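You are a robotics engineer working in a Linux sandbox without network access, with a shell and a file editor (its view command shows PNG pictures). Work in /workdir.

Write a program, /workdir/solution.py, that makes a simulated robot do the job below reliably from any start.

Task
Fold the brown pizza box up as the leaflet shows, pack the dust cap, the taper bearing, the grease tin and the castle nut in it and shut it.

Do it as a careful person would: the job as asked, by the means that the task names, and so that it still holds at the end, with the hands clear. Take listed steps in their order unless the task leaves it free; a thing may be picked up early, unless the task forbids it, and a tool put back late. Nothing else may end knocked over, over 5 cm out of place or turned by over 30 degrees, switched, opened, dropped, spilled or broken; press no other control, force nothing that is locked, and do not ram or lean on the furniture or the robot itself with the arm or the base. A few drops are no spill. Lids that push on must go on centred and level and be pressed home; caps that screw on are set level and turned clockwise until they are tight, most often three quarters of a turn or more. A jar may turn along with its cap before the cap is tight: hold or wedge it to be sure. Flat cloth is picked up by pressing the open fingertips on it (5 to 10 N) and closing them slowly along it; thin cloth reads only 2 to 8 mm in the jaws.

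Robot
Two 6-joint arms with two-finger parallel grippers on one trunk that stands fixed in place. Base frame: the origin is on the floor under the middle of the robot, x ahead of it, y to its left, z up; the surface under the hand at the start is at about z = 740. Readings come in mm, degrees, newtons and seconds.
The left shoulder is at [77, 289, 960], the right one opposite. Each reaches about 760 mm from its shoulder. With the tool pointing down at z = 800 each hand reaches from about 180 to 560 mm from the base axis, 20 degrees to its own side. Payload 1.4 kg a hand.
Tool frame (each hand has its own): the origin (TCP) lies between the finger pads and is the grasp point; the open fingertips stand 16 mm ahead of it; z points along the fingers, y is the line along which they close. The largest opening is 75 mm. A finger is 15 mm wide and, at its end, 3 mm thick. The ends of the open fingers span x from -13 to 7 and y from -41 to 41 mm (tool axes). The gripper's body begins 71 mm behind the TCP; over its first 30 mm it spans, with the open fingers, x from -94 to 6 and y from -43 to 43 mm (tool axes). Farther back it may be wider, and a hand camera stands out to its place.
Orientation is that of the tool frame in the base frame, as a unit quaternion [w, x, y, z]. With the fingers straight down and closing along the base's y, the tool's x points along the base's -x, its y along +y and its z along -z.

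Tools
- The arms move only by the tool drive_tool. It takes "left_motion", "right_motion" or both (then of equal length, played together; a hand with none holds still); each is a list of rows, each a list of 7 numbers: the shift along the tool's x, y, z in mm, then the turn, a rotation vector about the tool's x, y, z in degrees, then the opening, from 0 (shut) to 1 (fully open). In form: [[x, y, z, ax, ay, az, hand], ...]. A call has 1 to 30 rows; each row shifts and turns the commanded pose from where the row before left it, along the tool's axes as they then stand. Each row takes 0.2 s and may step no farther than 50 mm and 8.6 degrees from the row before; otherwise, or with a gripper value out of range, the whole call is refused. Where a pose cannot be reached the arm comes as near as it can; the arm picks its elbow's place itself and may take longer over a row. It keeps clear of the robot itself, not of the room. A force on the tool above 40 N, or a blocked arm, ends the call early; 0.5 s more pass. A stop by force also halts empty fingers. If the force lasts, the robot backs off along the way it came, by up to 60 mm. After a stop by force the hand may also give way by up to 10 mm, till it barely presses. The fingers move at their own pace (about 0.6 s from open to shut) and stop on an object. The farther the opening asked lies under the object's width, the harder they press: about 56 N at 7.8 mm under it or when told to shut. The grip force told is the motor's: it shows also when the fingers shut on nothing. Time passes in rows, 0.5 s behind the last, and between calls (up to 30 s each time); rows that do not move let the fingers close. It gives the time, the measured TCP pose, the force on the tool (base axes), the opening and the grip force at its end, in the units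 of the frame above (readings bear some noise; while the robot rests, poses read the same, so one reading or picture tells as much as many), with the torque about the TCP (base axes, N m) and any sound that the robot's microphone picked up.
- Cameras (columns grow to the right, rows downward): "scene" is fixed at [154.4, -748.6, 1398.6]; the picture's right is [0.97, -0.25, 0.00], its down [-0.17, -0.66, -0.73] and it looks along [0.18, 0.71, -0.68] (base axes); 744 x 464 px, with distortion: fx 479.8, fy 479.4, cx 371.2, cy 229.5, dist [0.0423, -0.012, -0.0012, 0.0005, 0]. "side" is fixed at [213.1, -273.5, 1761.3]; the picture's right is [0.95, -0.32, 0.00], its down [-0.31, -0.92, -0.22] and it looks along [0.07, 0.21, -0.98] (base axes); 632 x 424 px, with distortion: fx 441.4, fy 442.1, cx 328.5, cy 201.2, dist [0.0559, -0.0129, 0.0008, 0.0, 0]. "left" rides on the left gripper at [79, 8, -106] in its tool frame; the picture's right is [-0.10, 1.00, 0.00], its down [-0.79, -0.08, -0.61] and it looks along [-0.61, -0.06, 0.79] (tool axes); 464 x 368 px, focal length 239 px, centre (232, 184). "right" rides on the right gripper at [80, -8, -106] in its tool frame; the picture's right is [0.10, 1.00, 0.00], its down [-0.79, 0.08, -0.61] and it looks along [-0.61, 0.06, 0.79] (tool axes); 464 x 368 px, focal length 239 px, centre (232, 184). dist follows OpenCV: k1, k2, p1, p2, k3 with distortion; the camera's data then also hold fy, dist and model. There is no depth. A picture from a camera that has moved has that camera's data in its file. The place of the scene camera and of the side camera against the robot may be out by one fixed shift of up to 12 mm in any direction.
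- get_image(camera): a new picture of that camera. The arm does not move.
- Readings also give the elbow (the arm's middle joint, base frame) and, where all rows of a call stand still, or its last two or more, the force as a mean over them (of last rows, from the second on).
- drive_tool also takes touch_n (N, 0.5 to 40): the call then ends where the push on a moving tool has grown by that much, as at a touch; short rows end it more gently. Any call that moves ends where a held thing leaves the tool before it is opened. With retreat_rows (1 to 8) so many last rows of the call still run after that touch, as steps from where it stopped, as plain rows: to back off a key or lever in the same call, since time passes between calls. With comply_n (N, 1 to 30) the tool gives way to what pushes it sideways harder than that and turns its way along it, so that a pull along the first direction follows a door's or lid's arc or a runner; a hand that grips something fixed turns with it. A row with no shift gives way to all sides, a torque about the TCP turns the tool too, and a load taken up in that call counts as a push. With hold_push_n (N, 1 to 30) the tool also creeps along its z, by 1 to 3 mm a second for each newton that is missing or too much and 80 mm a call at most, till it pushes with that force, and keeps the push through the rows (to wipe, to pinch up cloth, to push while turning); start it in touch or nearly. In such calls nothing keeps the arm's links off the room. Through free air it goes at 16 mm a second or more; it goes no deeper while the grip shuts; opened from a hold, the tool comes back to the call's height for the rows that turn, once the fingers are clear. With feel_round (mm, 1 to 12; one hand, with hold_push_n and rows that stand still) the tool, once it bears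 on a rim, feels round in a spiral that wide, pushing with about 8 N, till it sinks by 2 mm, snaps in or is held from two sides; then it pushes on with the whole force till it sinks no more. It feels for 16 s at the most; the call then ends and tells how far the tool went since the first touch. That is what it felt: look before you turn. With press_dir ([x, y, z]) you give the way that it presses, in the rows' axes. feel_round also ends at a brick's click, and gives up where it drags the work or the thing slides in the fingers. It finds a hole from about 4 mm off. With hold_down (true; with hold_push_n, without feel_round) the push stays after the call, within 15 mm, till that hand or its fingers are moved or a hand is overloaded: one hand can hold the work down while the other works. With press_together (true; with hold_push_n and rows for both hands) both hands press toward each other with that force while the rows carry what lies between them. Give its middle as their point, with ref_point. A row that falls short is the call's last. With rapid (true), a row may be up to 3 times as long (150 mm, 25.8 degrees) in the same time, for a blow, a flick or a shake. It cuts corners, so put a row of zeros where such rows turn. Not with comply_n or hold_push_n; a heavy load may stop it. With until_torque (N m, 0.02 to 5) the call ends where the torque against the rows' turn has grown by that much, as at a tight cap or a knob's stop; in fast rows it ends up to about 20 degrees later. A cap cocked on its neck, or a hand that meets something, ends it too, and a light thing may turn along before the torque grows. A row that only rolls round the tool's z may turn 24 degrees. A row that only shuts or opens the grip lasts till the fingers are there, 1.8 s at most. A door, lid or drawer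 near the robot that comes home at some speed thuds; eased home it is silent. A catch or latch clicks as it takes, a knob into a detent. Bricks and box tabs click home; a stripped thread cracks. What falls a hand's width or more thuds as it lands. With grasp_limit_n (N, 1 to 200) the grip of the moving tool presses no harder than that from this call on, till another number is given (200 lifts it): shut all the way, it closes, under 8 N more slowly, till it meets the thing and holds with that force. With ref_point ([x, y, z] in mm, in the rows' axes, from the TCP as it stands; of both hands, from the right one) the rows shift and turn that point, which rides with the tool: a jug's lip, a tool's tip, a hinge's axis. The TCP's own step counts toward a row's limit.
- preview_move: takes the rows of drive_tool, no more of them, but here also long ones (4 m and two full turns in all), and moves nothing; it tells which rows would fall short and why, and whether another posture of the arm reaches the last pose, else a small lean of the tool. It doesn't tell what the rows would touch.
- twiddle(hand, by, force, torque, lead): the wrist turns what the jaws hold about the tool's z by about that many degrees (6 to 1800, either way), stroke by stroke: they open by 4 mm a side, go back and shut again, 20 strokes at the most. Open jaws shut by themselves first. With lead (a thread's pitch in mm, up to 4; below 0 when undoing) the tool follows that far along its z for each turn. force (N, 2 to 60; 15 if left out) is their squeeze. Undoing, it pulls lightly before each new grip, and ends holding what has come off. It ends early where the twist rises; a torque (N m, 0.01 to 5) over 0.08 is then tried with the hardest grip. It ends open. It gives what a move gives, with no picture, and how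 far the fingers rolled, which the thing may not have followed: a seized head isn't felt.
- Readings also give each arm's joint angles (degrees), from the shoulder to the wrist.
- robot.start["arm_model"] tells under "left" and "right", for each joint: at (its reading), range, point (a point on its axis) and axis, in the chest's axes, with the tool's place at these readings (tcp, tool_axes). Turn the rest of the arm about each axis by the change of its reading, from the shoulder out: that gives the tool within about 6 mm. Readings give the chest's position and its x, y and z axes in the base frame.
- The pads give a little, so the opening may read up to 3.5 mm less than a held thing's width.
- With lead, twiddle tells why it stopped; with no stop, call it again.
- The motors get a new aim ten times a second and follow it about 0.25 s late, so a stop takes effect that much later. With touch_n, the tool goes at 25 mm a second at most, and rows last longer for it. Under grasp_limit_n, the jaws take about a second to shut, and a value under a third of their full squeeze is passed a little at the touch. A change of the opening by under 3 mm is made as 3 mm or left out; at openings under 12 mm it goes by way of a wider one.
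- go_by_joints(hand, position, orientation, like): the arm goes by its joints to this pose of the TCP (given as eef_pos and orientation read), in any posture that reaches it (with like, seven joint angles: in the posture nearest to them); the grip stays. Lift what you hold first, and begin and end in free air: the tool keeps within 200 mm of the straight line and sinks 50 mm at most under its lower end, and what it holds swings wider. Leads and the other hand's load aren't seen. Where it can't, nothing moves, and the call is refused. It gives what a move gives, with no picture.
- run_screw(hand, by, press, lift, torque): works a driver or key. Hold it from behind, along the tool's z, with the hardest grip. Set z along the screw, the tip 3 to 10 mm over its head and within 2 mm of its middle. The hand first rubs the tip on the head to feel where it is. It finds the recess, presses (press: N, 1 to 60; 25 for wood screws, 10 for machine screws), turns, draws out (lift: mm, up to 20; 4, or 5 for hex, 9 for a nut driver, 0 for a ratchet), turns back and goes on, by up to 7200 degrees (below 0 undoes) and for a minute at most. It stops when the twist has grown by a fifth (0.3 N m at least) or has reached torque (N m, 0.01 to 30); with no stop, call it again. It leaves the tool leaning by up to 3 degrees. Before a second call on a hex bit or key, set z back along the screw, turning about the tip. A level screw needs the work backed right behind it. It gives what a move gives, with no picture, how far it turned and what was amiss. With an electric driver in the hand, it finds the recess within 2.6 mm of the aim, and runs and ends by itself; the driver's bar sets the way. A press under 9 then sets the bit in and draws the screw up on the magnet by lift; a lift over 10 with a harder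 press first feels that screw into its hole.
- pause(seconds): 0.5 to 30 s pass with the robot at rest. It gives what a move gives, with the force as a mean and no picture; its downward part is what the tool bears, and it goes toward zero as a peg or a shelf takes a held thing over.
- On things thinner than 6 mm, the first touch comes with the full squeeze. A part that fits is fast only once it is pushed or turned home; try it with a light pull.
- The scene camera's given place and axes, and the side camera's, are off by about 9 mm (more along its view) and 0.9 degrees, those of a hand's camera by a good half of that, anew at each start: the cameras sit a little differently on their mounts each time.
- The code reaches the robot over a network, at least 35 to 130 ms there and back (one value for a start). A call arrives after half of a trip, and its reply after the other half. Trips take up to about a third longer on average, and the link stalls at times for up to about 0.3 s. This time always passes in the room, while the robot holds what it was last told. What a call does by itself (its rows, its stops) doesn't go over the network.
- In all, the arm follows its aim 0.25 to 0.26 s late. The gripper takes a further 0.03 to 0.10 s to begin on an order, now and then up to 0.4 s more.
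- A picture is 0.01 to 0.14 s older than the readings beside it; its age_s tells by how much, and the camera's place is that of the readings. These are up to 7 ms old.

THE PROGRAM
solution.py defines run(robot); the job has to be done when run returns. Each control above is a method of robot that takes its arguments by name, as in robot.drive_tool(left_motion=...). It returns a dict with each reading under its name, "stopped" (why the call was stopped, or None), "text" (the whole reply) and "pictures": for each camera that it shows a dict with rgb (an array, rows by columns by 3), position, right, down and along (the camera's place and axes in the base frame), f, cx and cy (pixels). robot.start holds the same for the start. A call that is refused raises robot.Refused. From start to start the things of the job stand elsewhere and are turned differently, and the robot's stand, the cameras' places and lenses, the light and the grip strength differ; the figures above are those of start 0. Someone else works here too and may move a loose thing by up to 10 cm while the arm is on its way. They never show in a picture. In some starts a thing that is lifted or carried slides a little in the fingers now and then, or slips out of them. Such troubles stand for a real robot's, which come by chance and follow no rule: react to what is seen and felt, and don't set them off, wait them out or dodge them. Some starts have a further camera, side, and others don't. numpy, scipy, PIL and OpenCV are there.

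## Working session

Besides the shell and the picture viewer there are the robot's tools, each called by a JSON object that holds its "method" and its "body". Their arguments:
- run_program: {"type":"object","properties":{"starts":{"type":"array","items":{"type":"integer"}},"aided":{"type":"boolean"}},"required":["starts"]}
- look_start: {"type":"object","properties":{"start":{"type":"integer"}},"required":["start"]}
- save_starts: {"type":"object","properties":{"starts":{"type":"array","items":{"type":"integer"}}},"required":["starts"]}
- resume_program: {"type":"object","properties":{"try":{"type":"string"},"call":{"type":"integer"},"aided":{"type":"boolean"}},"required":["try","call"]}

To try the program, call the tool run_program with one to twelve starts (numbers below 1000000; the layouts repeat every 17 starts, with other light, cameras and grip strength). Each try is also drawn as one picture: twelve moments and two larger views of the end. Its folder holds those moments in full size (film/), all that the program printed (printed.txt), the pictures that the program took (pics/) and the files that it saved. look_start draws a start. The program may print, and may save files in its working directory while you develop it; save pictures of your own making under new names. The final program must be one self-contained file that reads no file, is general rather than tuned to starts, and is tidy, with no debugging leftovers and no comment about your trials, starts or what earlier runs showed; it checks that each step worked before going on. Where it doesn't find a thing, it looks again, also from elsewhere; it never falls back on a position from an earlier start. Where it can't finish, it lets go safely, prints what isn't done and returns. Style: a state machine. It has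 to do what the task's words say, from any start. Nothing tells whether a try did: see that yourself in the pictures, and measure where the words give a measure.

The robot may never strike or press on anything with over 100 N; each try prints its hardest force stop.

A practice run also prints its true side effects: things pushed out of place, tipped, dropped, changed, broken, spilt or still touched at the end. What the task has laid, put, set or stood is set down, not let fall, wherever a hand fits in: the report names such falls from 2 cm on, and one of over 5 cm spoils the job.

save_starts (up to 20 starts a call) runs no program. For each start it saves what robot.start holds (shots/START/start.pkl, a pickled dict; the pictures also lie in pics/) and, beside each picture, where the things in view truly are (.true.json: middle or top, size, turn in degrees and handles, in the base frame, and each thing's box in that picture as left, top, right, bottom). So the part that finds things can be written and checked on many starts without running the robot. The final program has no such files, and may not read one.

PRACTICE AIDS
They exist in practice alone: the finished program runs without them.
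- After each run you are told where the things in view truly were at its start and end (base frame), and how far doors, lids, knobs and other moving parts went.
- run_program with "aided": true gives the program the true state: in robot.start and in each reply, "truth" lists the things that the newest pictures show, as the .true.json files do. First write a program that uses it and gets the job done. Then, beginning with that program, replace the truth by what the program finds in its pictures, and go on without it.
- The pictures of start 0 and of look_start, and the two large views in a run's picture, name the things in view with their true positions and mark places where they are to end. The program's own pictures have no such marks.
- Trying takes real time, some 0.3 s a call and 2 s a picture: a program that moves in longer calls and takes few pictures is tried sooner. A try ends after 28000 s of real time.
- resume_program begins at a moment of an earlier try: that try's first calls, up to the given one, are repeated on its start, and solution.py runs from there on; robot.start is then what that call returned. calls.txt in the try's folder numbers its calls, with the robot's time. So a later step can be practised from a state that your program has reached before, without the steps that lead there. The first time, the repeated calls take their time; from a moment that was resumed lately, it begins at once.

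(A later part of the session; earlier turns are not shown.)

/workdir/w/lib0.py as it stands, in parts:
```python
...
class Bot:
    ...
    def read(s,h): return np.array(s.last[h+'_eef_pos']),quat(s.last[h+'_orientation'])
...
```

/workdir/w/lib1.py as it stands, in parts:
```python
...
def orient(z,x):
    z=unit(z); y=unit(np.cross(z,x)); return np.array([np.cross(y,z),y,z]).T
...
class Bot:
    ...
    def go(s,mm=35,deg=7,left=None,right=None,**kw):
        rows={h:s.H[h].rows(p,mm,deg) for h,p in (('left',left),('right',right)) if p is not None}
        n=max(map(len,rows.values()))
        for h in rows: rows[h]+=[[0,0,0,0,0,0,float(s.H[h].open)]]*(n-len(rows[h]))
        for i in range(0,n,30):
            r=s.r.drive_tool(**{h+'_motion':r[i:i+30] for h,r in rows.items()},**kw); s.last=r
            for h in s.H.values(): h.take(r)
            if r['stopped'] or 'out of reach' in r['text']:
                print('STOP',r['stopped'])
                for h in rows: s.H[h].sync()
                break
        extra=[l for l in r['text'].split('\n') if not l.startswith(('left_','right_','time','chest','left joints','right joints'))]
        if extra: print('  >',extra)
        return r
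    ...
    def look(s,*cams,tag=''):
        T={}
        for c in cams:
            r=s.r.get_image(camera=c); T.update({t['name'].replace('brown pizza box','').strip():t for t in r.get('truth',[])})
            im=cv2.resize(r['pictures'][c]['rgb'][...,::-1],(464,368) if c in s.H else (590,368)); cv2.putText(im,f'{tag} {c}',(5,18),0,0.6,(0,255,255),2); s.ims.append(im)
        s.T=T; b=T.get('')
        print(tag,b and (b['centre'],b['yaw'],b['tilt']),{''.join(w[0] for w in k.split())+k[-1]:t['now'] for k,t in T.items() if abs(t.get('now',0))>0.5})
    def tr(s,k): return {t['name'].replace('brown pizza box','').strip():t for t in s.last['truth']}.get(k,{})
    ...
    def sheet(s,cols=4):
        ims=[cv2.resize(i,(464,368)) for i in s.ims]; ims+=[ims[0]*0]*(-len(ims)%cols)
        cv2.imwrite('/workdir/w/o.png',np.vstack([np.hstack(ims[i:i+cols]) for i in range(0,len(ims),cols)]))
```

{"method": "resume_program", "body": {"try": "014_start7", "call": 23, "aided": true}}

```text
start 7: the program ran to its end; ended at 119 s after 30 calls; force stops 0; side effects: kit box is still touched; picture: runs/017_start7/film.png
truly, at the start (base frame, mm): brown pizza box middle [433.0, -53.0, 741.0], turned 0.0 degrees; dust cap middle [291.0, -372.0, 749.0], turned -15.0 degrees; brown pizza box inside top [433.0, -51.0, 743.0], turned 0.0 degrees; taper bearing middle [398.0, -391.0, 749.0], turned -2.0 degrees; grease tin middle [548.0, 400.0, 749.0], turned -127.0 degrees; castle nut middle [306.0, 323.0, 749.0], turned 110.0 degrees; brown pizza box left front ear middle [323.0, -167.0, 741.0], turned to -0.0 degrees (shut 90.0, open 0.0); brown pizza box wall top middle [433.0, -196.0, 741.0], turned to -0.0 degrees (shut 90.0, open 0.0); brown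 pizza box front wall middle [433.0, -168.0, 741.0], turned to -0.0 degrees (shut 90.0, open 0.0); brown pizza box inner wall middle [432.0, -225.0, 741.0], turned to -0.0 degrees (shut 90.0, open 0.0); brown pizza box left side middle [323.0, -52.0, 741.0], turned to 0.0 degrees (shut 90.0, open 0.0); brown pizza box left back ear middle [324.0, 62.0, 741.0], turned to 0.0 degrees (shut 90.0, open 0.0); brown pizza box right front ear middle [542.0, -168.0, 741.0], turned to -0.0 degrees (shut 90.0, open 0.0); brown pizza box left lid wing middle [335.0, 175.0, 741.0], turned to 0.0 degrees (shut 90.0, open 0.0); brown pizza box back wall middle [434.0, 62.0, 741.0], turned to -0.0 degrees (shut 90.0, open 0.0); brown pizza box right side middle [543.0, -53.0, 741.0], turned to 0.0 degrees (shut 90.0, open 0.0)
truly, at the end (base frame, mm): brown pizza box middle [437.0, -58.0, 741.0], turned 0.0 degrees; dust cap middle [291.0, -372.0, 749.0], turned -15.0 degrees; brown pizza box inside top [437.0, -56.0, 743.0], turned 0.0 degrees; taper bearing middle [398.0, -391.0, 749.0], turned -2.0 degrees; grease tin middle [548.0, 400.0, 749.0], turned -127.0 degrees; castle nut middle [306.0, 323.0, 749.0], turned 110.0 degrees; brown pizza box back wall middle [436.0, 57.0, 741.0], turned to -0.0 degrees (shut 90.0, open 0.0); brown pizza box left side middle [327.0, -59.0, 744.0], turned to 6.5 degrees (shut 90.0, open 0.0); brown pizza box left front ear middle [328.0, -174.0, 744.0], turned to 0.0 degrees (shut 90.0, open 0.0); brown pizza box right back ear middle [545.0, 57.0, 742.0], turned to 0.0 degrees (shut 90.0, open 0.0); brown pizza box left back ear middle [327.0, 55.0, 744.0], turned to 0.0 degrees (shut 90.0, open 0.0); brown pizza box right side middle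 [546.0, -57.0, 742.0], turned to 0.0 degrees (shut 90.0, open 0.0); brown pizza box front wall middle [437.0, -173.0, 742.0], turned to 0.1 degrees (shut 90.0, open 0.0); brown pizza box lid middle [435.0, 166.0, 741.0], turned to 0.0 degrees (shut 90.0, open 0.0); brown pizza box wall top middle [438.0, -202.0, 742.0], turned to -0.0 degrees (shut 90.0, open 0.0); brown pizza box right lid wing middle [535.0, 170.0, 742.0], turned to 0.0 degrees (shut 90.0, open 0.0)
truly, parts that move: brown pizza box left front ear turns from 90 (shut) to 0 (open) degrees: -0 at the start, -0 to -0 on the way, 0 at the end; brown pizza box wall top turns from 90 (shut) to 0 (open) degrees: -0 at the start, -0 to -0 on the way, -0 at the end; brown pizza box front wall turns from 90 (shut) to 0 (open) degrees: -0 at the start, -0 to 0.1 on the way, 0.1 at the end; brown pizza box inner wall turns from 90 (shut) to 0 (open) degrees: -0 at the start, -0 to -0 on the way, -0 at the end; brown pizza box left side turns from 90 (shut) to 0 (open) degrees: 0 at the start, 0 to 8.5 on the way, 6.5 at the end; brown pizza box left back ear turns from 90 (shut) to 0 (open) degrees: 0 at the start, 0 to 0 on the way, 0 at the end; brown pizza box right front ear turns from 90 (shut) to 0 (open) degrees: -0 at the start, -0 to -0 on the way, -0 at the end; brown pizza box left lid wing turns from 90 (shut) to 0 (open) degrees: 0 at the start, 0 to 0 on the way, 0 at the end
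far: 3']
   back 1.0 [437.0, -58.0, 741.0] [-0.5 -2.   4.2] [-127.3  -42.5    3.8] [-126.2  -40.     2.5]
  > ['hardest press of base, trunk or arm so far: 53 N', 'stops so far: 3']
('to', 50) 6.5 [437.0, -58.0, 741.0] [-0.5  0.1 -3. ] [-116.2  -41.8   29.9] [-114.1  -40.    31.1]
50 ([437.0, -58.0, 741.0], 0.0, 0) {'lse': 6.5}
  > ['hardest press of base, trunk or arm so far: 53 N', 'stops so far: 3']
   back 1.4 [437.0, -58.0, 742.0] [-1.1 -1.9  4.7] [-126.9  -42.8    4.5] [-126.2  -40.     2.5]
  > ['hardest press of base, trunk or arm so far: 53 N', 'stops so far: 3']
('to', 70) 6.6 [437.0, -58.0, 741.0] [-0.8  0.2 -2.7] [-104.9  -41.8   36.9] [-102.1  -40.    39.6]
  > ['hardest press of base, trunk or arm so far: 53 N', 'stops so far: 3']
   back 5.8 [437.0, -58.0, 741.0] [-0.3 -0.8  3.2] [-128.4  -41.4    8.1] [-125.6  -40.     8.5]
  > ['hardest press of base, trunk or arm so far: 53 N', 'stops so far: 3']
('to', 90) 6.5 [437.0, -58.0, 741.0] [-1.4 -1.2  1.1] [-91.  -44.5  41.9] [-88.  -40.   43.5]
90 ([437.0, -58.0, 741.0], 0.0, 0) {'lse': 6.5}
  > ['hardest press of base, trunk or arm so far: 53 N', 'stops so far: 3']
   back 6.5 [437.0, -58.0, 741.0] [-0.3 -1.8  2.5] [-124.5  -41.8   21.2] [-120.7  -40.    22.3]
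  > ['hardest press of base, trunk or arm so far: 53 N', 'stops so far: 3']
('to', 105) 6.5 [437.0, -58.0, 741.0] [-2.2 -1.5  2.4] [-81.  -43.4  42.2] [-77.  -40.   43.1]
  > ['hardest press of base, trunk or arm so far: 53 N', 'stops so far: 3']
   back 6.5 [437.0, -58.0, 741.0] [ 0.7 -0.2  2.4] [-117.3  -40.8   29.8] [-114.1  -40.    31.1]
  > ['hardest press of base, trunk or arm so far: 53 N', 'stops so far: 3']
('to', 120) 6.5 [437.0, -58.0, 741.0] [-1.8 -1.6  2.2] [-70.2 -43.4  38.2] [-66.5 -40.   39.9]
120 ([437.0, -58.0, 741.0], 0.0, 0) {'lse': 6.5}
  > ['hardest press of base, trunk or arm so far: 53 N', 'stops so far: 3']
   back 6.5 [437.0, -58.0, 741.0] [0.6 0.1 1.5] [-106.6  -39.8   35.8] [-105.4  -40.    37.9]
  > ['hardest press of base, trunk or arm so far: 53 N', 'stops so far: 3']
('to', 135) 6.5 [437.0, -58.0, 741.0] [-2.4 -1.9  2.6] [-60.3 -42.9  32. ] [-57.1 -40.   34. ]
135 ([437.0, -58.0, 741.0], 0.0, 0) {'lse': 6.5}
  > ['hardest press of base, trunk or arm so far: 53 N', 'stops so far: 3']
   back 6.5 [437.0, -58.0, 741.0] [ 2.5  1.6 -3.2] [-97.  -40.5  40.1] [-95.2 -40.   42.2]
10s 6.5 [437.0, -58.0, 741.0] [ 1.6  1.1 -2.2] [-97.2 -40.6  40.2] [-95.2 -40.   42.2]
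rel ([437.0, -58.0, 741.0], 0.0, 0) {'lse': 6.5}
```

```bash
cd /workdir; head -c 2500 runs/017_start7/printed.txt
```

```text
STOP stopped in row 12 (right hand): the arm was blocked (hand on the robot's body); the commanded pose is now the measured one
  > ["right hand out of reach, approached as far as the arm can: row 12 (row 12: the arm would meet the robot's body; short by 4.0 mm and 0.0 degrees)", 'the right wrist leant on something, up to 27 N', 'stops so far: 1', "stopped in row 12 (right hand): the arm was blocked (hand on the robot's body); the commanded pose is now the measured one"]
  > ['stops so far: 1']
STOP stopped in row 5 (right hand): the arm was blocked (hand on the robot's body); the commanded pose is now the measured one
  > ['the right wrist leant on something, up to 53 N', 'hardest press of base, trunk or arm so far: 53 N', 'stops so far: 2', "stopped in row 5 (right hand): the arm was blocked (hand on the robot's body); the commanded pose is now the measured one"]
a ([437.0, -58.0, 741.0], 0.0, 0) {'lse': 8.3}
a 8.3 [437.0, -58.0, 741.0] [-2.2 -3.7 11. ] [-147.1  -36.    25.4] [-147.1  -36.    25.4]
STOP stopped in row 3 (right hand): the arm was blocked (hand on the robot's body); the commanded pose is now the measured one
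  > ['the right wrist leant on something, up to 40 N', 'hardest press of base, trunk or arm so far: 53 N', 'stops so far: 3', "stopped in row 3 (right hand): the arm was blocked (hand on the robot's body); the commanded pose is now the measured one"]
in 8.3 [437.0, -58.0, 741.0] [ 3.   0.5 -2.5] [-144.3  -36.5   22.6] [-144.3  -36.5   22.6]
  > ['the right wrist leant on something, up to 11 N', 'hardest press of base, trunk or arm so far: 53 N', 'stops so far: 3']
('to', 25) 6.9 [437.0, -58.0, 741.0] [-0.2  0.7 -3.5] [-125.8  -42.8   14.5] [-123.8  -40.    15.6]
  > ['the right wrist leant on something, up to 8 N', 'hardest press of base, trunk or arm so far: 53 N', 'stops so far: 3']
   back 0.7 [437.0, -58.0, 742.0] [-0.6 -2.1  7.6] [-126.2  -42.5    3.2] [-126.2  -40.     2.5]
  > ['the right wrist leant on something, up to 6 N', 'hardest press of base, trunk or arm so far: 53 N', 'stops so far: 3']
('to', 35) 6.6 [437.0, -58.0, 741.0] [-0.6  0.1 -3.1] [-122.3  -41.9   19.9] [-120.7  -40.    22.3]
  > ['hardest press of base, trunk or arm so far: 53 N', 'stops so far: 3']
   back 1.0 [437.0, -58.0, 741.0] [-0.5 -2.   4.2] [-127.3  -42.5    3.8] [-126.2  -40.     2.5]
  > ['hardest press of base, trunk or arm so far: 53 N', 'stops so far: 3']
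('to', 50) 6.5 [437.0, -58.0, 741.0] [-0.5  0.1 -3. ] [-116.2  -41.8   29.9] [-114.1  -40.  
```

View /workdir/w/o.png

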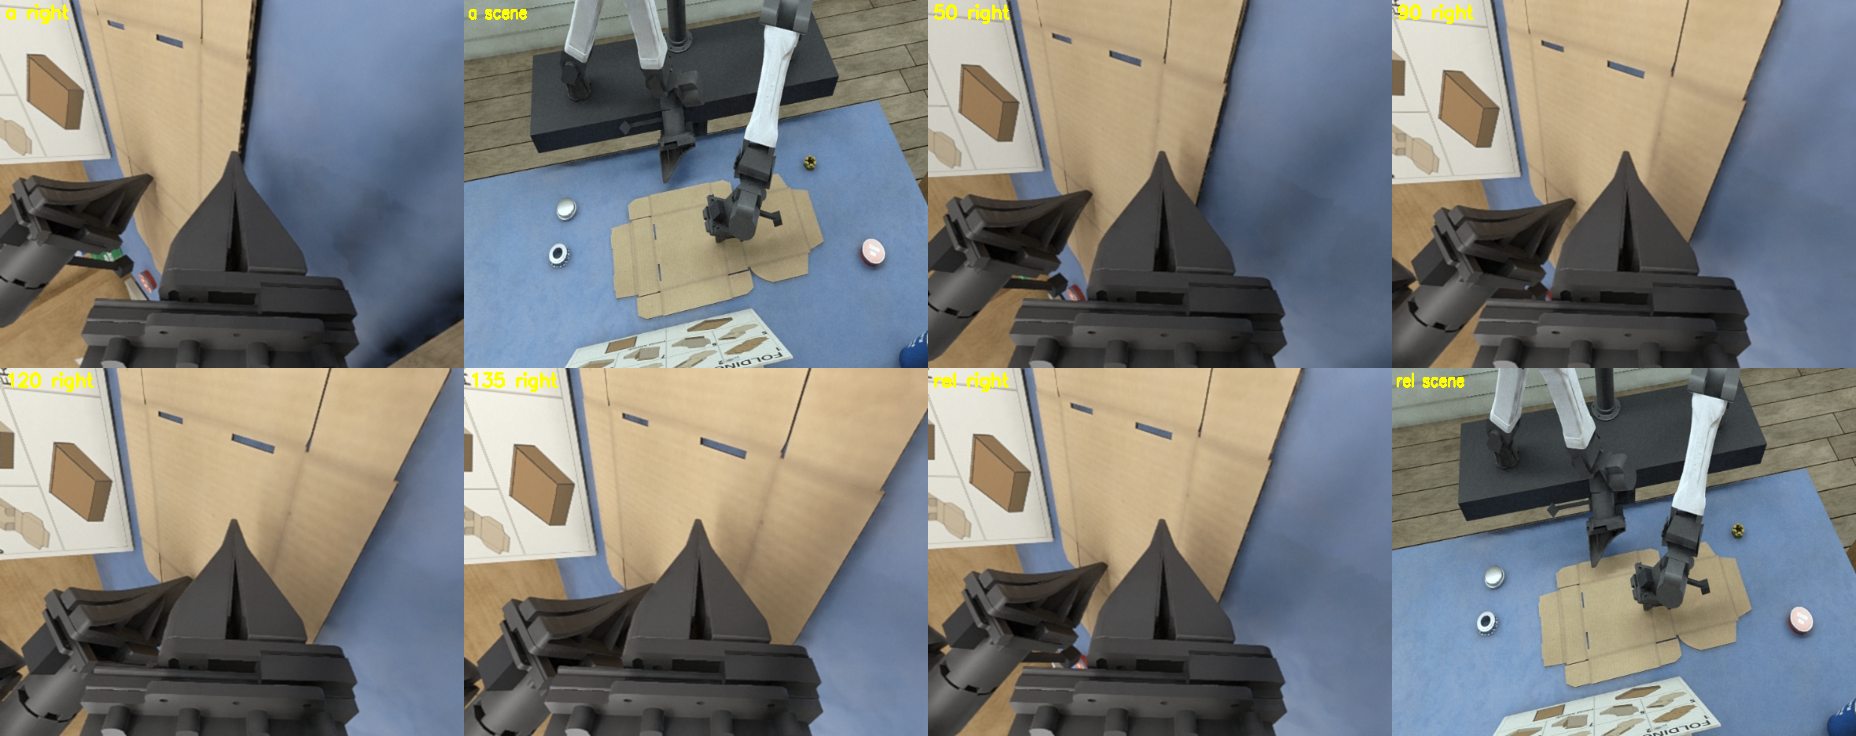

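```bash
cd /workdir
python3 - <<'E'
s=open('w/lib1.py').read()
s=s.replace("'left joints','right joints'))]","'left joints','right joints','stops so far','hardest press'))]")
open('w/lib1.py','w').write(s)
E
cat > solution.py <<'E'
import sys; sys.path.insert(0,'/workdir/w')
from lib1 import *
def run(robot):
    b=Bot(robot,*pickle.load(open('/workdir/w/cal7.pkl','rb'))); o=np.array([433.2,-52.7,740]); L,Rr=b.H['left'],b.H['right']
    def W(u,z,t,g,f=0,op=None):
        R=orient([-np.tan(np.radians(t)),0,-1],[0,-1,0]); sg=np.sign(R[0,1])
        return (o+[u,-50,z]-R@[0,sg*g/2,0],R,g/75 if op is None else op,(0,0,-f))
    def pr(t):
        p,R=Rr.pose; d=R[:,1]*np.sign(R[0,1])*Rr.width/2; c=np.r_[b.tr('')['centre'][:2],740]
        print(t,b.tr('left side').get('now'),c[0],'F',Rr.F,'w',Rr.width,b.last['right_finger_force'],'in',(p+d-c)[::2],'out',(p-d-c)[::2])
    b.go(left=[([330,130,850],orient([0,-0.5,-1],[0,1,0]),1)],right=[W(-64,100,-3,75),W(-64,12,-3,75)]); b.look('right')
    for lim,t0 in ((6,-2.5),(6,-2.5),(6,-2.5),(6,0),(6,0)):
        o[0]=b.tr('')['centre'][0]; f=11; th=b.tr('left side')['now']; e=84+51*np.cos(np.radians(th)); u=-(e+3-75); print('VAR',lim,t0)
        b.go(mm=6,right=[W(u,50*np.sin(np.radians(th))+8,t0,75),W(u,3,t0,75)]+[W(u,3,t0,75,f)]*2); pr('down')
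        b.go(right=[W(u,3,t0,69,f,0)]*4,grasp_limit_n=lim); pr('closed')
        g=Rr.width+2; p,R=Rr.pose; u=(p+R[:,1]*np.sign(R[0,1])*g/2-o)[0]
        for t in (5,12,20,30):
            b.go(deg=3,right=[W(u,3,t,g,f,0)]); pr((t,g))
            if b.last['right_finger_force']<1: break
        b.go(right=[W(u,3,t,g,f,1)]*2); pr('open')
        b.go(right=[W(u,50,t,75),W(u,50,0,75)]); pr('away')
    b.look('right','scene',tag='rel5')
    b.sheet()
E
```

```text
(no output)
```

{"method": "run_program", "body": {"starts": [7], "aided": true}}

```text
start 7: the program ran to its end; ended at 49 s after 32 calls; force stops 1, the hardest at 40 N; side effects: none; picture: runs/018_start7/film.png
truly, at the start (base frame, mm): brown pizza box middle [433.0, -53.0, 741.0], turned 0.0 degrees; dust cap middle [291.0, -372.0, 749.0], turned -15.0 degrees; brown pizza box inside top [433.0, -51.0, 743.0], turned 0.0 degrees; taper bearing middle [398.0, -391.0, 749.0], turned -2.0 degrees; grease tin middle [548.0, 400.0, 749.0], turned -127.0 degrees; castle nut middle [306.0, 323.0, 749.0], turned 110.0 degrees; brown pizza box left front ear middle [323.0, -167.0, 741.0], turned to -0.0 degrees (shut 90.0, open 0.0); brown pizza box wall top middle [433.0, -196.0, 741.0], turned to -0.0 degrees (shut 90.0, open 0.0); brown pizza box front wall middle [433.0, -168.0, 741.0], turned to -0.0 degrees (shut 90.0, open 0.0); brown pizza box inner wall middle [432.0, -225.0, 741.0], turned to -0.0 degrees (shut 90.0, open 0.0); brown pizza box left side middle [323.0, -52.0, 741.0], turned to 0.0 degrees (shut 90.0, open 0.0); brown pizza box left back ear middle [324.0, 62.0, 741.0], turned to 0.0 degrees (shut 90.0, open 0.0); brown pizza box right front ear middle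 [542.0, -168.0, 741.0], turned to -0.0 degrees (shut 90.0, open 0.0); brown pizza box left lid wing middle [335.0, 175.0, 741.0], turned to 0.0 degrees (shut 90.0, open 0.0); brown pizza box back wall middle [434.0, 62.0, 741.0], turned to -0.0 degrees (shut 90.0, open 0.0); brown pizza box right side middle [543.0, -53.0, 741.0], turned to 0.0 degrees (shut 90.0, open 0.0)
truly, at the end (base frame, mm): brown pizza box middle [422.0, -54.0, 742.0], turned -2.0 degrees; dust cap middle [291.0, -372.0, 749.0], turned -15.0 degrees; brown pizza box inside top [422.0, -53.0, 743.0], turned -2.0 degrees; taper bearing middle [398.0, -391.0, 749.0], turned -2.0 degrees; grease tin middle [548.0, 400.0, 749.0], turned -127.0 degrees; castle nut middle [306.0, 323.0, 749.0], turned 110.0 degrees; brown pizza box left side middle [313.0, -50.0, 742.0], turned to 0.0 degrees (shut 90.0, open 0.0); brown pizza box left front ear middle [309.0, -165.0, 742.0], turned to 0.1 degrees (shut 90.0, open 0.0); brown pizza box left lid wing middle [331.0, 177.0, 742.0], turned to 0.0 degrees (shut 90.0, open 0.0); brown pizza box front wall middle [418.0, -169.0, 742.0], turned to 0.0 degrees (shut 90.0, open 0.0); brown pizza box left back ear middle [317.0, 64.0, 742.0], turned to 0.0 degrees (shut 90.0, open 0.0); brown pizza box wall top middle [417.0, -198.0, 742.0], turned to -0.0 degrees (shut 90.0, open 0.0); brown pizza box lid middle [430.0, 170.0, 741.0], turned to 0.0 degrees (shut 90.0, open 0.0); brown pizza box inner wall middle [416.0, -226.0, 742.0], turned to -0.0 degrees (shut 90.0, open 0.0); brown pizza box back wall middle [426.0, 61.0, 741.0], turned to -0.0 degrees (shut 90.0, open 0.0); brown pizza box lid flap middle [434.0, 275.0, 741.0], turned to 0.0 degrees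 (shut 90.0, open 0.0)
truly, parts that move: brown pizza box left front ear turns from 90 (shut) to 0 (open) degrees: -0 at the start, -0 to 0.1 on the way, 0.1 at the end; brown pizza box wall top turns from 90 (shut) to 0 (open) degrees: -0 at the start, -0 to -0 on the way, -0 at the end; brown pizza box front wall turns from 90 (shut) to 0 (open) degrees: -0 at the start, -0 to -0 on the way, 0 at the end; brown pizza box inner wall turns from 90 (shut) to 0 (open) degrees: -0 at the start, -0 to -0 on the way, -0 at the end; brown pizza box left side turns from 90 (shut) to 0 (open) degrees: 0 at the start, 0 to 8.6 on the way, 0 at the end; brown pizza box left back ear turns from 90 (shut) to 0 (open) degrees: 0 at the start, 0 to 0 on the way, 0 at the end; brown pizza box right front ear turns from 90 (shut) to 0 (open) degrees: -0 at the start, -0 to -0 on the way, -0 at the end; brown pizza box left lid wing turns from 90 (shut) to 0 (open) degrees: 0 at the start, 0 to 0 on the way, 0 at the end
 431.0 F [ 2.9  1.2 10.1] w 49.7 0.1 in [-71.1   2.1] out [-119.9   11.6]
open 0.0 430.0 F [-2.5  1.  12.7] w 74.2 0.0 in [-69.3   1.5] out [-141.4   18.9]
away 0.0 430.0 F [ 5.1  3.1 -1.6] w 74.7 0.1 in [-66.1  49. ] out [-140.7   49.5]
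VAR 6 -2.5
down 0.0 430.0 F [ 3.1  3.5 14.6] w 74.4 0.1 in [-66.8   1.2] out [-141.2   -1.3]
closed 0.1 429.0 F [-5.4 -0.1 17. ] w 67.1 9.3 in [-68.7   0.6] out [-135.8   -1.4]
(5, 69.1) 8.5 429.0 F [-4.7 -1.  12.6] w 66.8 8.2 in [-69.    1.1] out [-135.6    6.4]
(12, 69.1) 0.0 427.0 F [-0.1  1.   9.5] w 49.4 0.1 in [-71.3   2.2] out [-119.8   11.6]
open 0.0 427.0 F [-2.5  1.8 13.5] w 74.5 0.0 in [-70.3   1.7] out [-142.7   19.4]
away 0.0 427.0 F [ 1.7  0.4 -0.4] w 75.0 0.0 in [-66.2  48.8] out [-141.2   49.1]
VAR 6 -2.5
down 0.0 427.0 F [ 1.5  1.3 13.9] w 74.8 0.2 in [-64.    1.2] out [-138.8   -1.4]
closed 0.3 427.0 F [-5.  -0.5 14.6] w 70.4 6.4 in [-66.3   0.6] out [-136.7   -1.5]
(5, 72.4) 8.6 427.0 F [-4.2 -0.2  9.1] w 70.2 5.7 in [-66.7   1.2] out [-136.7    6.5]
(12, 72.4) 0.0 425.0 F [-0.7  0.9  8.9] w 53.3 0.0 in [-68.9   2. ] out [-121.2   12.1]
open 0.0 425.0 F [-0.3  3.4 12.8] w 74.6 0.0 in [-67.9   1.4] out [-140.7   18. ]
away 0.0 425.0 F [-0.2 -0.3  0.4] w 75.0 0.0 in [-62.9  49.4] out [-137.9   49.7]
VAR 6 0
down 0.0 425.0 F [ 0.1  2.8 14.4] w 74.8 0.1 in [-64.2   0.9] out [-139.     0.9]
closed -0.0 425.0 F [-1.3  2.6 13.7] w 68.9 3.5 in [-66.8   0.9] out [-135.7    1.5]
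(5, 70.9) 0.0 423.0 F [ 2.4  1.9 10.8] w 49.4 0.0 in [-68.9   1.6] out [-118.2    4.6]
open 0.0 423.0 F [-2.   3.1 14.9] w 74.6 0.1 in [-67.2   1.2] out [-141.4    8.8]
away 0.0 423.0 F [ 4.9  2.7 -1.8] w 75.0 0.1 in [-63.7  46.8] out [-138.7   47.3]
VAR 6 0
STOP stopped in row 10 (right hand): the force on the tool passed its limit at 40 N (the readings are from after the stop); the commanded pose is now the measured one
  > ['stopped in row 10 (right hand): the force on the tool passed its limit at 40 N (the readings are from after the stop); the commanded pose is now the measured one']
down 0.0 423.0 F [-0.2  1.   0.6] w 75.0 0.1 in [-62.7   2.4] out [-137.7    2.6]
closed -0.0 423.0 F [-0.3  1.9 15.1] w 59.6 4.7 in [-70.5   1.1] out [-130.1    1.6]
(5, 61.6) 0.0 422.0 F [-2.5 -0.3 10.8] w 43.3 0.2 in [-73.3   1.2] out [-116.5    3.9]
open 0.0 422.0 F [-3.5  2.8 17.1] w 74.5 0.0 in [-71.3   0.9] out [-145.3    9.4]
away 0.0 422.0 F [ 4.6  3.2 -1.3] w 75.0 0.1 in [-69.2  47.9] out [-144.2   48.5]
rel5 ([422.0, -54.0, 742.0], -2.0, 0) {}
```

```bash
cd /workdir; sed -i 's/for lim,t0 in .*/for lim,t0 in ((12,-2.7),(15,-2.7),(18,-2.7)):/; s/f=11;/f=13;/' solution.py
```

```text
(no output)
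```

{"method": "run_program", "body": {"starts": [7], "aided": true}}

```text
start 7: the program ran to its end; ended at 31 s after 21 calls; force stops 0; side effects: none; picture: runs/019_start7/film.png
truly, at the start (base frame, mm): brown pizza box middle [433.0, -53.0, 741.0], turned 0.0 degrees; dust cap middle [291.0, -372.0, 749.0], turned -15.0 degrees; brown pizza box inside top [433.0, -51.0, 743.0], turned 0.0 degrees; taper bearing middle [398.0, -391.0, 749.0], turned -2.0 degrees; grease tin middle [548.0, 400.0, 749.0], turned -127.0 degrees; castle nut middle [306.0, 323.0, 749.0], turned 110.0 degrees; brown pizza box left front ear middle [323.0, -167.0, 741.0], turned to -0.0 degrees (shut 90.0, open 0.0); brown pizza box wall top middle [433.0, -196.0, 741.0], turned to -0.0 degrees (shut 90.0, open 0.0); brown pizza box front wall middle [433.0, -168.0, 741.0], turned to -0.0 degrees (shut 90.0, open 0.0); brown pizza box inner wall middle [432.0, -225.0, 741.0], turned to -0.0 degrees (shut 90.0, open 0.0); brown pizza box left side middle [323.0, -52.0, 741.0], turned to 0.0 degrees (shut 90.0, open 0.0); brown pizza box left back ear middle [324.0, 62.0, 741.0], turned to 0.0 degrees (shut 90.0, open 0.0); brown pizza box right front ear middle [542.0, -168.0, 741.0], turned to -0.0 degrees (shut 90.0, open 0.0); brown pizza box left lid wing middle [335.0, 175.0, 741.0], turned to 0.0 degrees (shut 90.0, open 0.0); brown pizza box back wall middle [434.0, 62.0, 741.0], turned to -0.0 degrees (shut 90.0, open 0.0); brown pizza box right side middle [543.0, -53.0, 741.0], turned to 0.0 degrees (shut 90.0, open 0.0)
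truly, at the end (base frame, mm): brown pizza box middle [430.0, -53.0, 741.0], turned -1.0 degrees; dust cap middle [291.0, -372.0, 749.0], turned -15.0 degrees; brown pizza box inside top [430.0, -51.0, 743.0], turned -1.0 degrees; taper bearing middle [398.0, -391.0, 749.0], turned -2.0 degrees; grease tin middle [548.0, 400.0, 749.0], turned -127.0 degrees; castle nut middle [306.0, 323.0, 749.0], turned 110.0 degrees; brown pizza box left side middle [320.0, -52.0, 742.0], turned to 0.6 degrees (shut 90.0, open 0.0); brown pizza box left front ear middle [319.0, -167.0, 742.0], turned to -0.0 degrees (shut 90.0, open 0.0); brown pizza box left lid wing middle [333.0, 176.0, 742.0], turned to 0.0 degrees (shut 90.0, open 0.0); brown pizza box front wall middle [428.0, -168.0, 742.0], turned to 0.0 degrees (shut 90.0, open 0.0); brown pizza box left back ear middle [322.0, 62.0, 742.0], turned to 0.0 degrees (shut 90.0, open 0.0); brown pizza box wall top middle [428.0, -197.0, 742.0], turned to -0.0 degrees (shut 90.0, open 0.0); brown pizza box lid middle [432.0, 171.0, 742.0], turned to -0.0 degrees (shut 90.0, open 0.0); brown pizza box inner wall middle [428.0, -225.0, 742.0], turned to -0.0 degrees (shut 90.0, open 0.0); brown pizza box back wall middle [431.0, 62.0, 742.0], turned to 0.0 degrees (shut 90.0, open 0.0); brown pizza box lid flap middle [434.0, 276.0, 742.0], turned to 0.0 degrees (shut 90.0, open 0.0)
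truly, parts that move: brown pizza box left front ear turns from 90 (shut) to 0 (open) degrees: -0 at the start, -0 to -0 on the way, -0 at the end; brown pizza box wall top turns from 90 (shut) to 0 (open) degrees: -0 at the start, -0 to -0 on the way, -0 at the end; brown pizza box front wall turns from 90 (shut) to 0 (open) degrees: -0 at the start, -0 to -0 on the way, 0 at the end; brown pizza box inner wall turns from 90 (shut) to 0 (open) degrees: -0 at the start, -0 to -0 on the way, -0 at the end; brown pizza box left side turns from 90 (shut) to 0 (open) degrees: 0 at the start, 0 to 8.3 on the way, 0.6 at the end; brown pizza box left back ear turns from 90 (shut) to 0 (open) degrees: 0 at the start, 0 to 0 on the way, 0 at the end; brown pizza box right front ear turns from 90 (shut) to 0 (open) degrees: -0 at the start, -0 to -0 on the way, -0 at the end; brown pizza box left lid wing turns from 90 (shut) to 0 (open) degrees: 0 at the start, 0 to 0 on the way, 0 at the end
 ([433.0, -53.0, 741.0], 0.0, 0) {}
VAR 12 -2.7
down 0.0 433.0 F [ 0.8  2.1 17.4] w 74.8 0.1 in [-66.9   1. ] out [-141.7   -1.5]
closed 0.1 432.0 F [-2.9  2.8 16.9] w 66.6 11.1 in [-68.5   0.5] out [-135.    -1.6]
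(5, 68.6) 8.3 433.0 F [-3.1  3.2 13.5] w 66.3 9.9 in [-69.8   1.2] out [-135.9    6.2]
(12, 68.6) 0.1 431.0 F [-2.8 -0.3 10.8] w 51.5 0.1 in [-70.6   1.9] out [-121.1   11.8]
open 0.1 431.0 F [-0.7  2.9 15.4] w 74.5 0.2 in [-70.3   1.5] out [-142.7   18.8]
away 0.1 431.0 F [0.6 0.  0.2] w 75.0 0.1 in [-67.1  48.9] out [-142.1   49.5]
VAR 15 -2.7
down 0.1 431.0 F [ 3.3  2.8 17.9] w 74.7 0.1 in [-67.7   1.1] out [-142.3   -1.5]
closed 0.1 430.0 F [-3.9  0.6 19.1] w 66.0 11.3 in [-70.3   0.4] out [-136.2   -1.6]
(5, 68.0) 8.2 430.0 F [-4.5  0.  14.6] w 65.7 10.2 in [-70.4   0.8] out [-135.9    5.8]
(12, 68.0) 0.1 430.0 F [-2.3 -0.3 12.3] w 49.9 0.1 in [-74.7   1.7] out [-123.7   11.4]
open 0.1 429.0 F [-2.1  2.8 15.9] w 74.2 0.0 in [-73.    1.6] out [-145.1   19.1]
away 0.1 429.0 F [ 3.2  2.8 -1.9] w 74.7 0.1 in [-69.   48.8] out [-143.7   49.2]
VAR 18 -2.7
down 0.1 429.0 F [ 3.3  2.7 18.3] w 74.5 0.1 in [-65.3   0.9] out [-139.8   -1.7]
closed 0.1 428.0 F [-4.8  0.3 19.1] w 69.1 14.4 in [-67.2   0.3] out [-136.3   -1.9]
(5, 71.1) 0.6 429.0 F [ 0.8  3.4 12.8] w 58.7 0.1 in [-73.2   1.3] out [-131.7    6. ]
open 0.6 430.0 F [-3.4  1.9 14.2] w 74.3 0.0 in [-73.1   1.3] out [-146.9    9.1]
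away 0.6 430.0 F [ 4.5  3.8 -1.5] w 74.8 0.0 in [-68.1  48.8] out [-142.9   49.6]
rel5 ([430.0, -53.0, 741.0], -1.0, 0) {'lse': 0.6}
```

```bash
cd /workdir; head -12 runs/019_start7/printed.txt
```

```text
 ([433.0, -53.0, 741.0], 0.0, 0) {}
VAR 12 -2.7
down 0.0 433.0 F [ 0.8  2.1 17.4] w 74.8 0.1 in [-66.9   1. ] out [-141.7   -1.5]
closed 0.1 432.0 F [-2.9  2.8 16.9] w 66.6 11.1 in [-68.5   0.5] out [-135.    -1.6]
(5, 68.6) 8.3 433.0 F [-3.1  3.2 13.5] w 66.3 9.9 in [-69.8   1.2] out [-135.9    6.2]
(12, 68.6) 0.1 431.0 F [-2.8 -0.3 10.8] w 51.5 0.1 in [-70.6   1.9] out [-121.1   11.8]
open 0.1 431.0 F [-0.7  2.9 15.4] w 74.5 0.2 in [-70.3   1.5] out [-142.7   18.8]
away 0.1 431.0 F [0.6 0.  0.2] w 75.0 0.1 in [-67.1  48.9] out [-142.1   49.5]
VAR 15 -2.7
down 0.1 431.0 F [ 3.3  2.8 17.9] w 74.7 0.1 in [-67.7   1.1] out [-142.3   -1.5]
closed 0.1 430.0 F [-3.9  0.6 19.1] w 66.0 11.3 in [-70.3   0.4] out [-136.2   -1.6]
(5, 68.0) 8.2 430.0 F [-4.5  0.  14.6] w 65.7 10.2 in [-70.4   0.8] out [-135.9    5.8]
```

```bash
cd /workdir; cat > solution.py <<'E'
import sys; sys.path.insert(0,'/workdir/w')
from lib1 import *
def run(robot):
    b=Bot(robot,*pickle.load(open('/workdir/w/cal7.pkl','rb'))); o=np.array([433.2,-52.7,740]); L,Rr=b.H['left'],b.H['right']
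    def W(u,z,t,g,f=0,op=None):
        R=orient([-np.tan(np.radians(t)),0,-1],[0,-1,0]); sg=np.sign(R[0,1])
        return (o+[u,-50,z]-R@[0,sg*g/2,0],R,g/75 if op is None else op,(0,0,-f))
    def pr():
        p,R=Rr.pose; d=R[:,1]*np.sign(R[0,1])*Rr.width/2; c=np.r_[b.tr('')['centre'][:2],740]; th=b.tr('left side').get('now')
        print(f"({th:.1f} ov{51*np.sin(np.radians(th))+2*d[2]:.1f} w{Rr.width:.1f} f{b.last['right_finger_force']:.0f} z{Rr.F[2]:.0f})",end=' ')
    b.go(left=[([330,130,850],orient([0,-0.5,-1],[0,1,0]),1)],right=[W(-64,100,-3,75),W(-64,12,-3,75)]); b.look('right')
    for lim,t0,g0 in ((4,-4,73),(7,-4,73),(11,-4,73),(7,-4,63),(11,-4,63)):
        o[0]=b.tr('')['centre'][0]; f=11; th=b.tr('left side')['now']; e=84+51*np.cos(np.radians(th)); u=-(e+1-g0); print('\nVAR',lim,t0,g0,th)
        b.go(mm=6,right=[W(u,50*np.sin(np.radians(th))+8,t0,g0),W(u,3,t0,g0)]+[W(u,3,t0,g0,6)]*2)
        b.go(right=[W(u,3,t0+1,g0-4,f,0)]*4,grasp_limit_n=lim); pr()
        g=Rr.width+2; p,R=Rr.pose; u=(p+R[:,1]*np.sign(R[0,1])*g/2-o)[0]
        for t in (0,3,6,8,10,12,15,18,22,26,30):
            b.go(deg=3,right=[W(u,3,t,g,f,0)]); pr()
            if b.last['right_finger_force']<1: break
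        b.go(right=[W(u,3,t,g,f,1)]*2)
        b.go(right=[W(u,50,t,75),W(u,50,0,75)])
    b.look('right','scene',tag='rel5')
    b.sheet()
E
```

```text
(no output)
```

{"method": "run_program", "body": {"starts": [7], "aided": true}}

```text
start 7: the program ran to its end; ended at 58 s after 44 calls; force stops 0; side effects: none; picture: runs/020_start7/film.png
truly, at the start (base frame, mm): brown pizza box middle [433.0, -53.0, 741.0], turned 0.0 degrees; dust cap middle [291.0, -372.0, 749.0], turned -15.0 degrees; brown pizza box inside top [433.0, -51.0, 743.0], turned 0.0 degrees; taper bearing middle [398.0, -391.0, 749.0], turned -2.0 degrees; grease tin middle [548.0, 400.0, 749.0], turned -127.0 degrees; castle nut middle [306.0, 323.0, 749.0], turned 110.0 degrees; brown pizza box left front ear middle [323.0, -167.0, 741.0], turned to -0.0 degrees (shut 90.0, open 0.0); brown pizza box wall top middle [433.0, -196.0, 741.0], turned to -0.0 degrees (shut 90.0, open 0.0); brown pizza box front wall middle [433.0, -168.0, 741.0], turned to -0.0 degrees (shut 90.0, open 0.0); brown pizza box inner wall middle [432.0, -225.0, 741.0], turned to -0.0 degrees (shut 90.0, open 0.0); brown pizza box left side middle [323.0, -52.0, 741.0], turned to 0.0 degrees (shut 90.0, open 0.0); brown pizza box left back ear middle [324.0, 62.0, 741.0], turned to 0.0 degrees (shut 90.0, open 0.0); brown pizza box right front ear middle [542.0, -168.0, 741.0], turned to -0.0 degrees (shut 90.0, open 0.0); brown pizza box left lid wing middle [335.0, 175.0, 741.0], turned to 0.0 degrees (shut 90.0, open 0.0); brown pizza box back wall middle [434.0, 62.0, 741.0], turned to -0.0 degrees (shut 90.0, open 0.0); brown pizza box right side middle [543.0, -53.0, 741.0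], turned to 0.0 degrees (shut 90.0, open 0.0)
truly, at the end (base frame, mm): brown pizza box middle [438.0, -55.0, 742.0], turned 0.0 degrees; dust cap middle [291.0, -372.0, 749.0], turned -15.0 degrees; brown pizza box inside top [437.0, -53.0, 743.0], turned 0.0 degrees; taper bearing middle [398.0, -391.0, 749.0], turned -2.0 degrees; grease tin middle [548.0, 400.0, 749.0], turned -127.0 degrees; castle nut middle [306.0, 323.0, 749.0], turned 110.0 degrees; brown pizza box left side middle [328.0, -55.0, 742.0], turned to 0.0 degrees (shut 90.0, open 0.0); brown pizza box left front ear middle [328.0, -170.0, 742.0], turned to 0.5 degrees (shut 90.0, open 0.0); brown pizza box left lid wing middle [338.0, 172.0, 742.0], turned to 0.0 degrees (shut 90.0, open 0.0); brown pizza box left back ear middle [328.0, 59.0, 742.0], turned to 0.0 degrees (shut 90.0, open 0.0); brown pizza box front wall middle [438.0, -170.0, 742.0], turned to 0.1 degrees (shut 90.0, open 0.0); brown pizza box lid middle [437.0, 169.0, 741.0], turned to 0.0 degrees (shut 90.0, open 0.0); brown pizza box wall top middle [438.0, -199.0, 742.0], turned to -0.0 degrees (shut 90.0, open 0.0); brown pizza box back wall middle [437.0, 60.0, 742.0], turned to -0.0 degrees (shut 90.0, open 0.0); brown pizza box inner wall middle [438.0, -227.0, 742.0], turned to -0.0 degrees (shut 90.0, open 0.0); brown pizza box lid flap middle [437.0, 274.0, 742.0], turned to 0.0 degrees (shut 90.0, open 0.0)
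truly, parts that move: brown pizza box left front ear turns from 90 (shut) to 0 (open) degrees: -0 at the start, -0 to 0.5 on the way, 0.5 at the end; brown pizza box wall top turns from 90 (shut) to 0 (open) degrees: -0 at the start, -0 to -0 on the way, -0 at the end; brown pizza box front wall turns from 90 (shut) to 0 (open) degrees: -0 at the start, -0 to 0.1 on the way, 0.1 at the end; brown pizza box inner wall turns from 90 (shut) to 0 (open) degrees: -0 at the start, -0 to -0 on the way, -0 at the end; brown pizza box left side turns from 90 (shut) to 0 (open) degrees: 0 at the start, -0.1 to 12 on the way, 0 at the end; brown pizza box left back ear turns from 90 (shut) to 0 (open) degrees: 0 at the start, 0 to 0 on the way, 0 at the end; brown pizza box right front ear turns from 90 (shut) to 0 (open) degrees: -0 at the start, -0 to -0 on the way, -0 at the end; brown pizza box left lid wing turns from 90 (shut) to 0 (open) degrees: 0 at the start, 0 to 0 on the way, 0 at the end
 ([433.0, -53.0, 741.0], 0.0, 0) {}

VAR 4 -4 73 0.0
(0.2 ov2.1 w62.7 f6 z16) (1.8 ov2.2 w62.6 f6 z10) (5.9 ov2.3 w62.5 f5 z11) (9.0 ov1.8 w62.4 f4 z10) (0.0 ov-5.0 w43.0 f0 z8) 
VAR 7 -4 73 0.0
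(0.3 ov2.2 w63.6 f5 z14) (1.6 ov2.2 w63.6 f5 z12) (5.7 ov2.3 w63.4 f4 z12) (0.2 ov-4.3 w50.0 f0 z11) 
VAR 11 -4 73 0.2
(-0.1 ov0.2 w52.7 f1 z20) (-0.0 ov-0.3 w42.4 f3 z12) (-0.0 ov-1.2 w28.4 f0 z9) 
VAR 7 -4 63 0.0
(-0.0 ov2.0 w54.3 f7 z17) (1.7 ov1.8 w54.3 f7 z12) (5.0 ov1.8 w54.2 f6 z12) (8.1 ov1.9 w54.1 f6 z13) (10.2 ov2.1 w54.0 f5 z11) (12.0 ov1.6 w54.0 f5 z14) (0.0 ov-6.4 w34.5 f0 z10) 
VAR 11 -4 63 0.0
(0.3 ov1.9 w52.2 f8 z15) (1.8 ov1.9 w52.2 f8 z9) (5.1 ov1.9 w52.1 f7 z10) (8.0 ov1.9 w52.0 f7 z12) (10.2 ov2.0 w51.9 f7 z12) (-0.0 ov-6.7 w38.5 f0 z11) rel5 ([438.0, -55.0, 742.0], 0.0, 0) {}
```

```bash
cd /workdir
cat > solution.py <<'E'
import sys; sys.path.insert(0,'/workdir/w')
from lib1 import *
def run(robot):
    b=Bot(robot,*pickle.load(open('/workdir/w/cal7.pkl','rb'))); o=np.array([433.2,-52.7,740]); L,Rr=b.H['left'],b.H['right']
    def pinch(name,pt,d,xd,ln,lim,f,f2,g0,ts,t0=-4):
        d=np.array(d,float); o[:2]=b.tr('')['centre'][:2]; th=b.tr(name)['now']; print('\nVAR',name,lim,f,g0,th)
        def W(u,z,t,g,f=0,op=None):
            R=orient(d*np.tan(np.radians(t))+[0,0,-1],xd); y=R[:,1]*np.sign(R[:,1]@d)
            return (o+pt+u*d+[0,0,z]+y*g/2,R,g/75 if op is None else op,(0,0,-f))
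        def pr():
            p,R=Rr.pose; y=R[:,1]*np.sign(R[:,1]@d)*Rr.width/2; th=b.tr(name).get('now'); c=np.r_[b.tr('')['centre'][:2],740]
            print(f"({th:.1f} ov{ln*np.sin(np.radians(th))-2*y[2]:.1f} in{(p-y-c-pt)@d:.0f} w{Rr.width:.0f} f{b.last['right_finger_force']:.0f} z{Rr.F[2]:.0f})",end=' ')
        u=ln*np.cos(np.radians(th))+2-g0
        b.go(right=[W(u,60,t0,g0)])
        b.go(mm=8,right=[W(u,8,t0,g0),W(u,3,t0,g0)]+[W(u,3,t0,g0,6)]*2+[W(u,3,t0+1,g0,f)]*2)
        b.go(right=[W(u,3,t0+1,g0-4,f,0)]*4,grasp_limit_n=lim); pr()
        g=Rr.width+2; p,R=Rr.pose; u=(p-R[:,1]*np.sign(R[:,1]@d)*g/2-o-pt)@d
        for t in ts:
            b.go(deg=3,right=[W(u,3,t,g,f2,0)]); pr()
            if b.last['right_finger_force']<1: break
        b.go(right=[W(u,3,t,g,f,1)]*2)
        b.go(right=[W(u,60,t,75),W(u,70,0,75)]); print('rest',b.tr(name)['now'])
    b.go(left=[([330,130,850],orient([0,-0.5,-1],[0,1,0]),1)],right=[(o+[-100,-50,100],orient([0,0,-1],[0,-1,0]),1)]); b.look('right')
    for lim,f,f2 in ((20,17,22),(28,20,25)):
        pinch('left side',[-84,-50,0],[-1,0,0],[0,-1,0],51,lim,f,f2,68,(3,8,12,16,22,30))
    for lim in (8,12):
        pinch('right front ear',[105,-86,0],[0,-1,0],[-1,0,0],59,lim,11,14,73,(3,8,14,22,30,40,50))
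    b.look('right','scene',tag='rel5')
    b.sheet()
E
```

```text
(no output)
```

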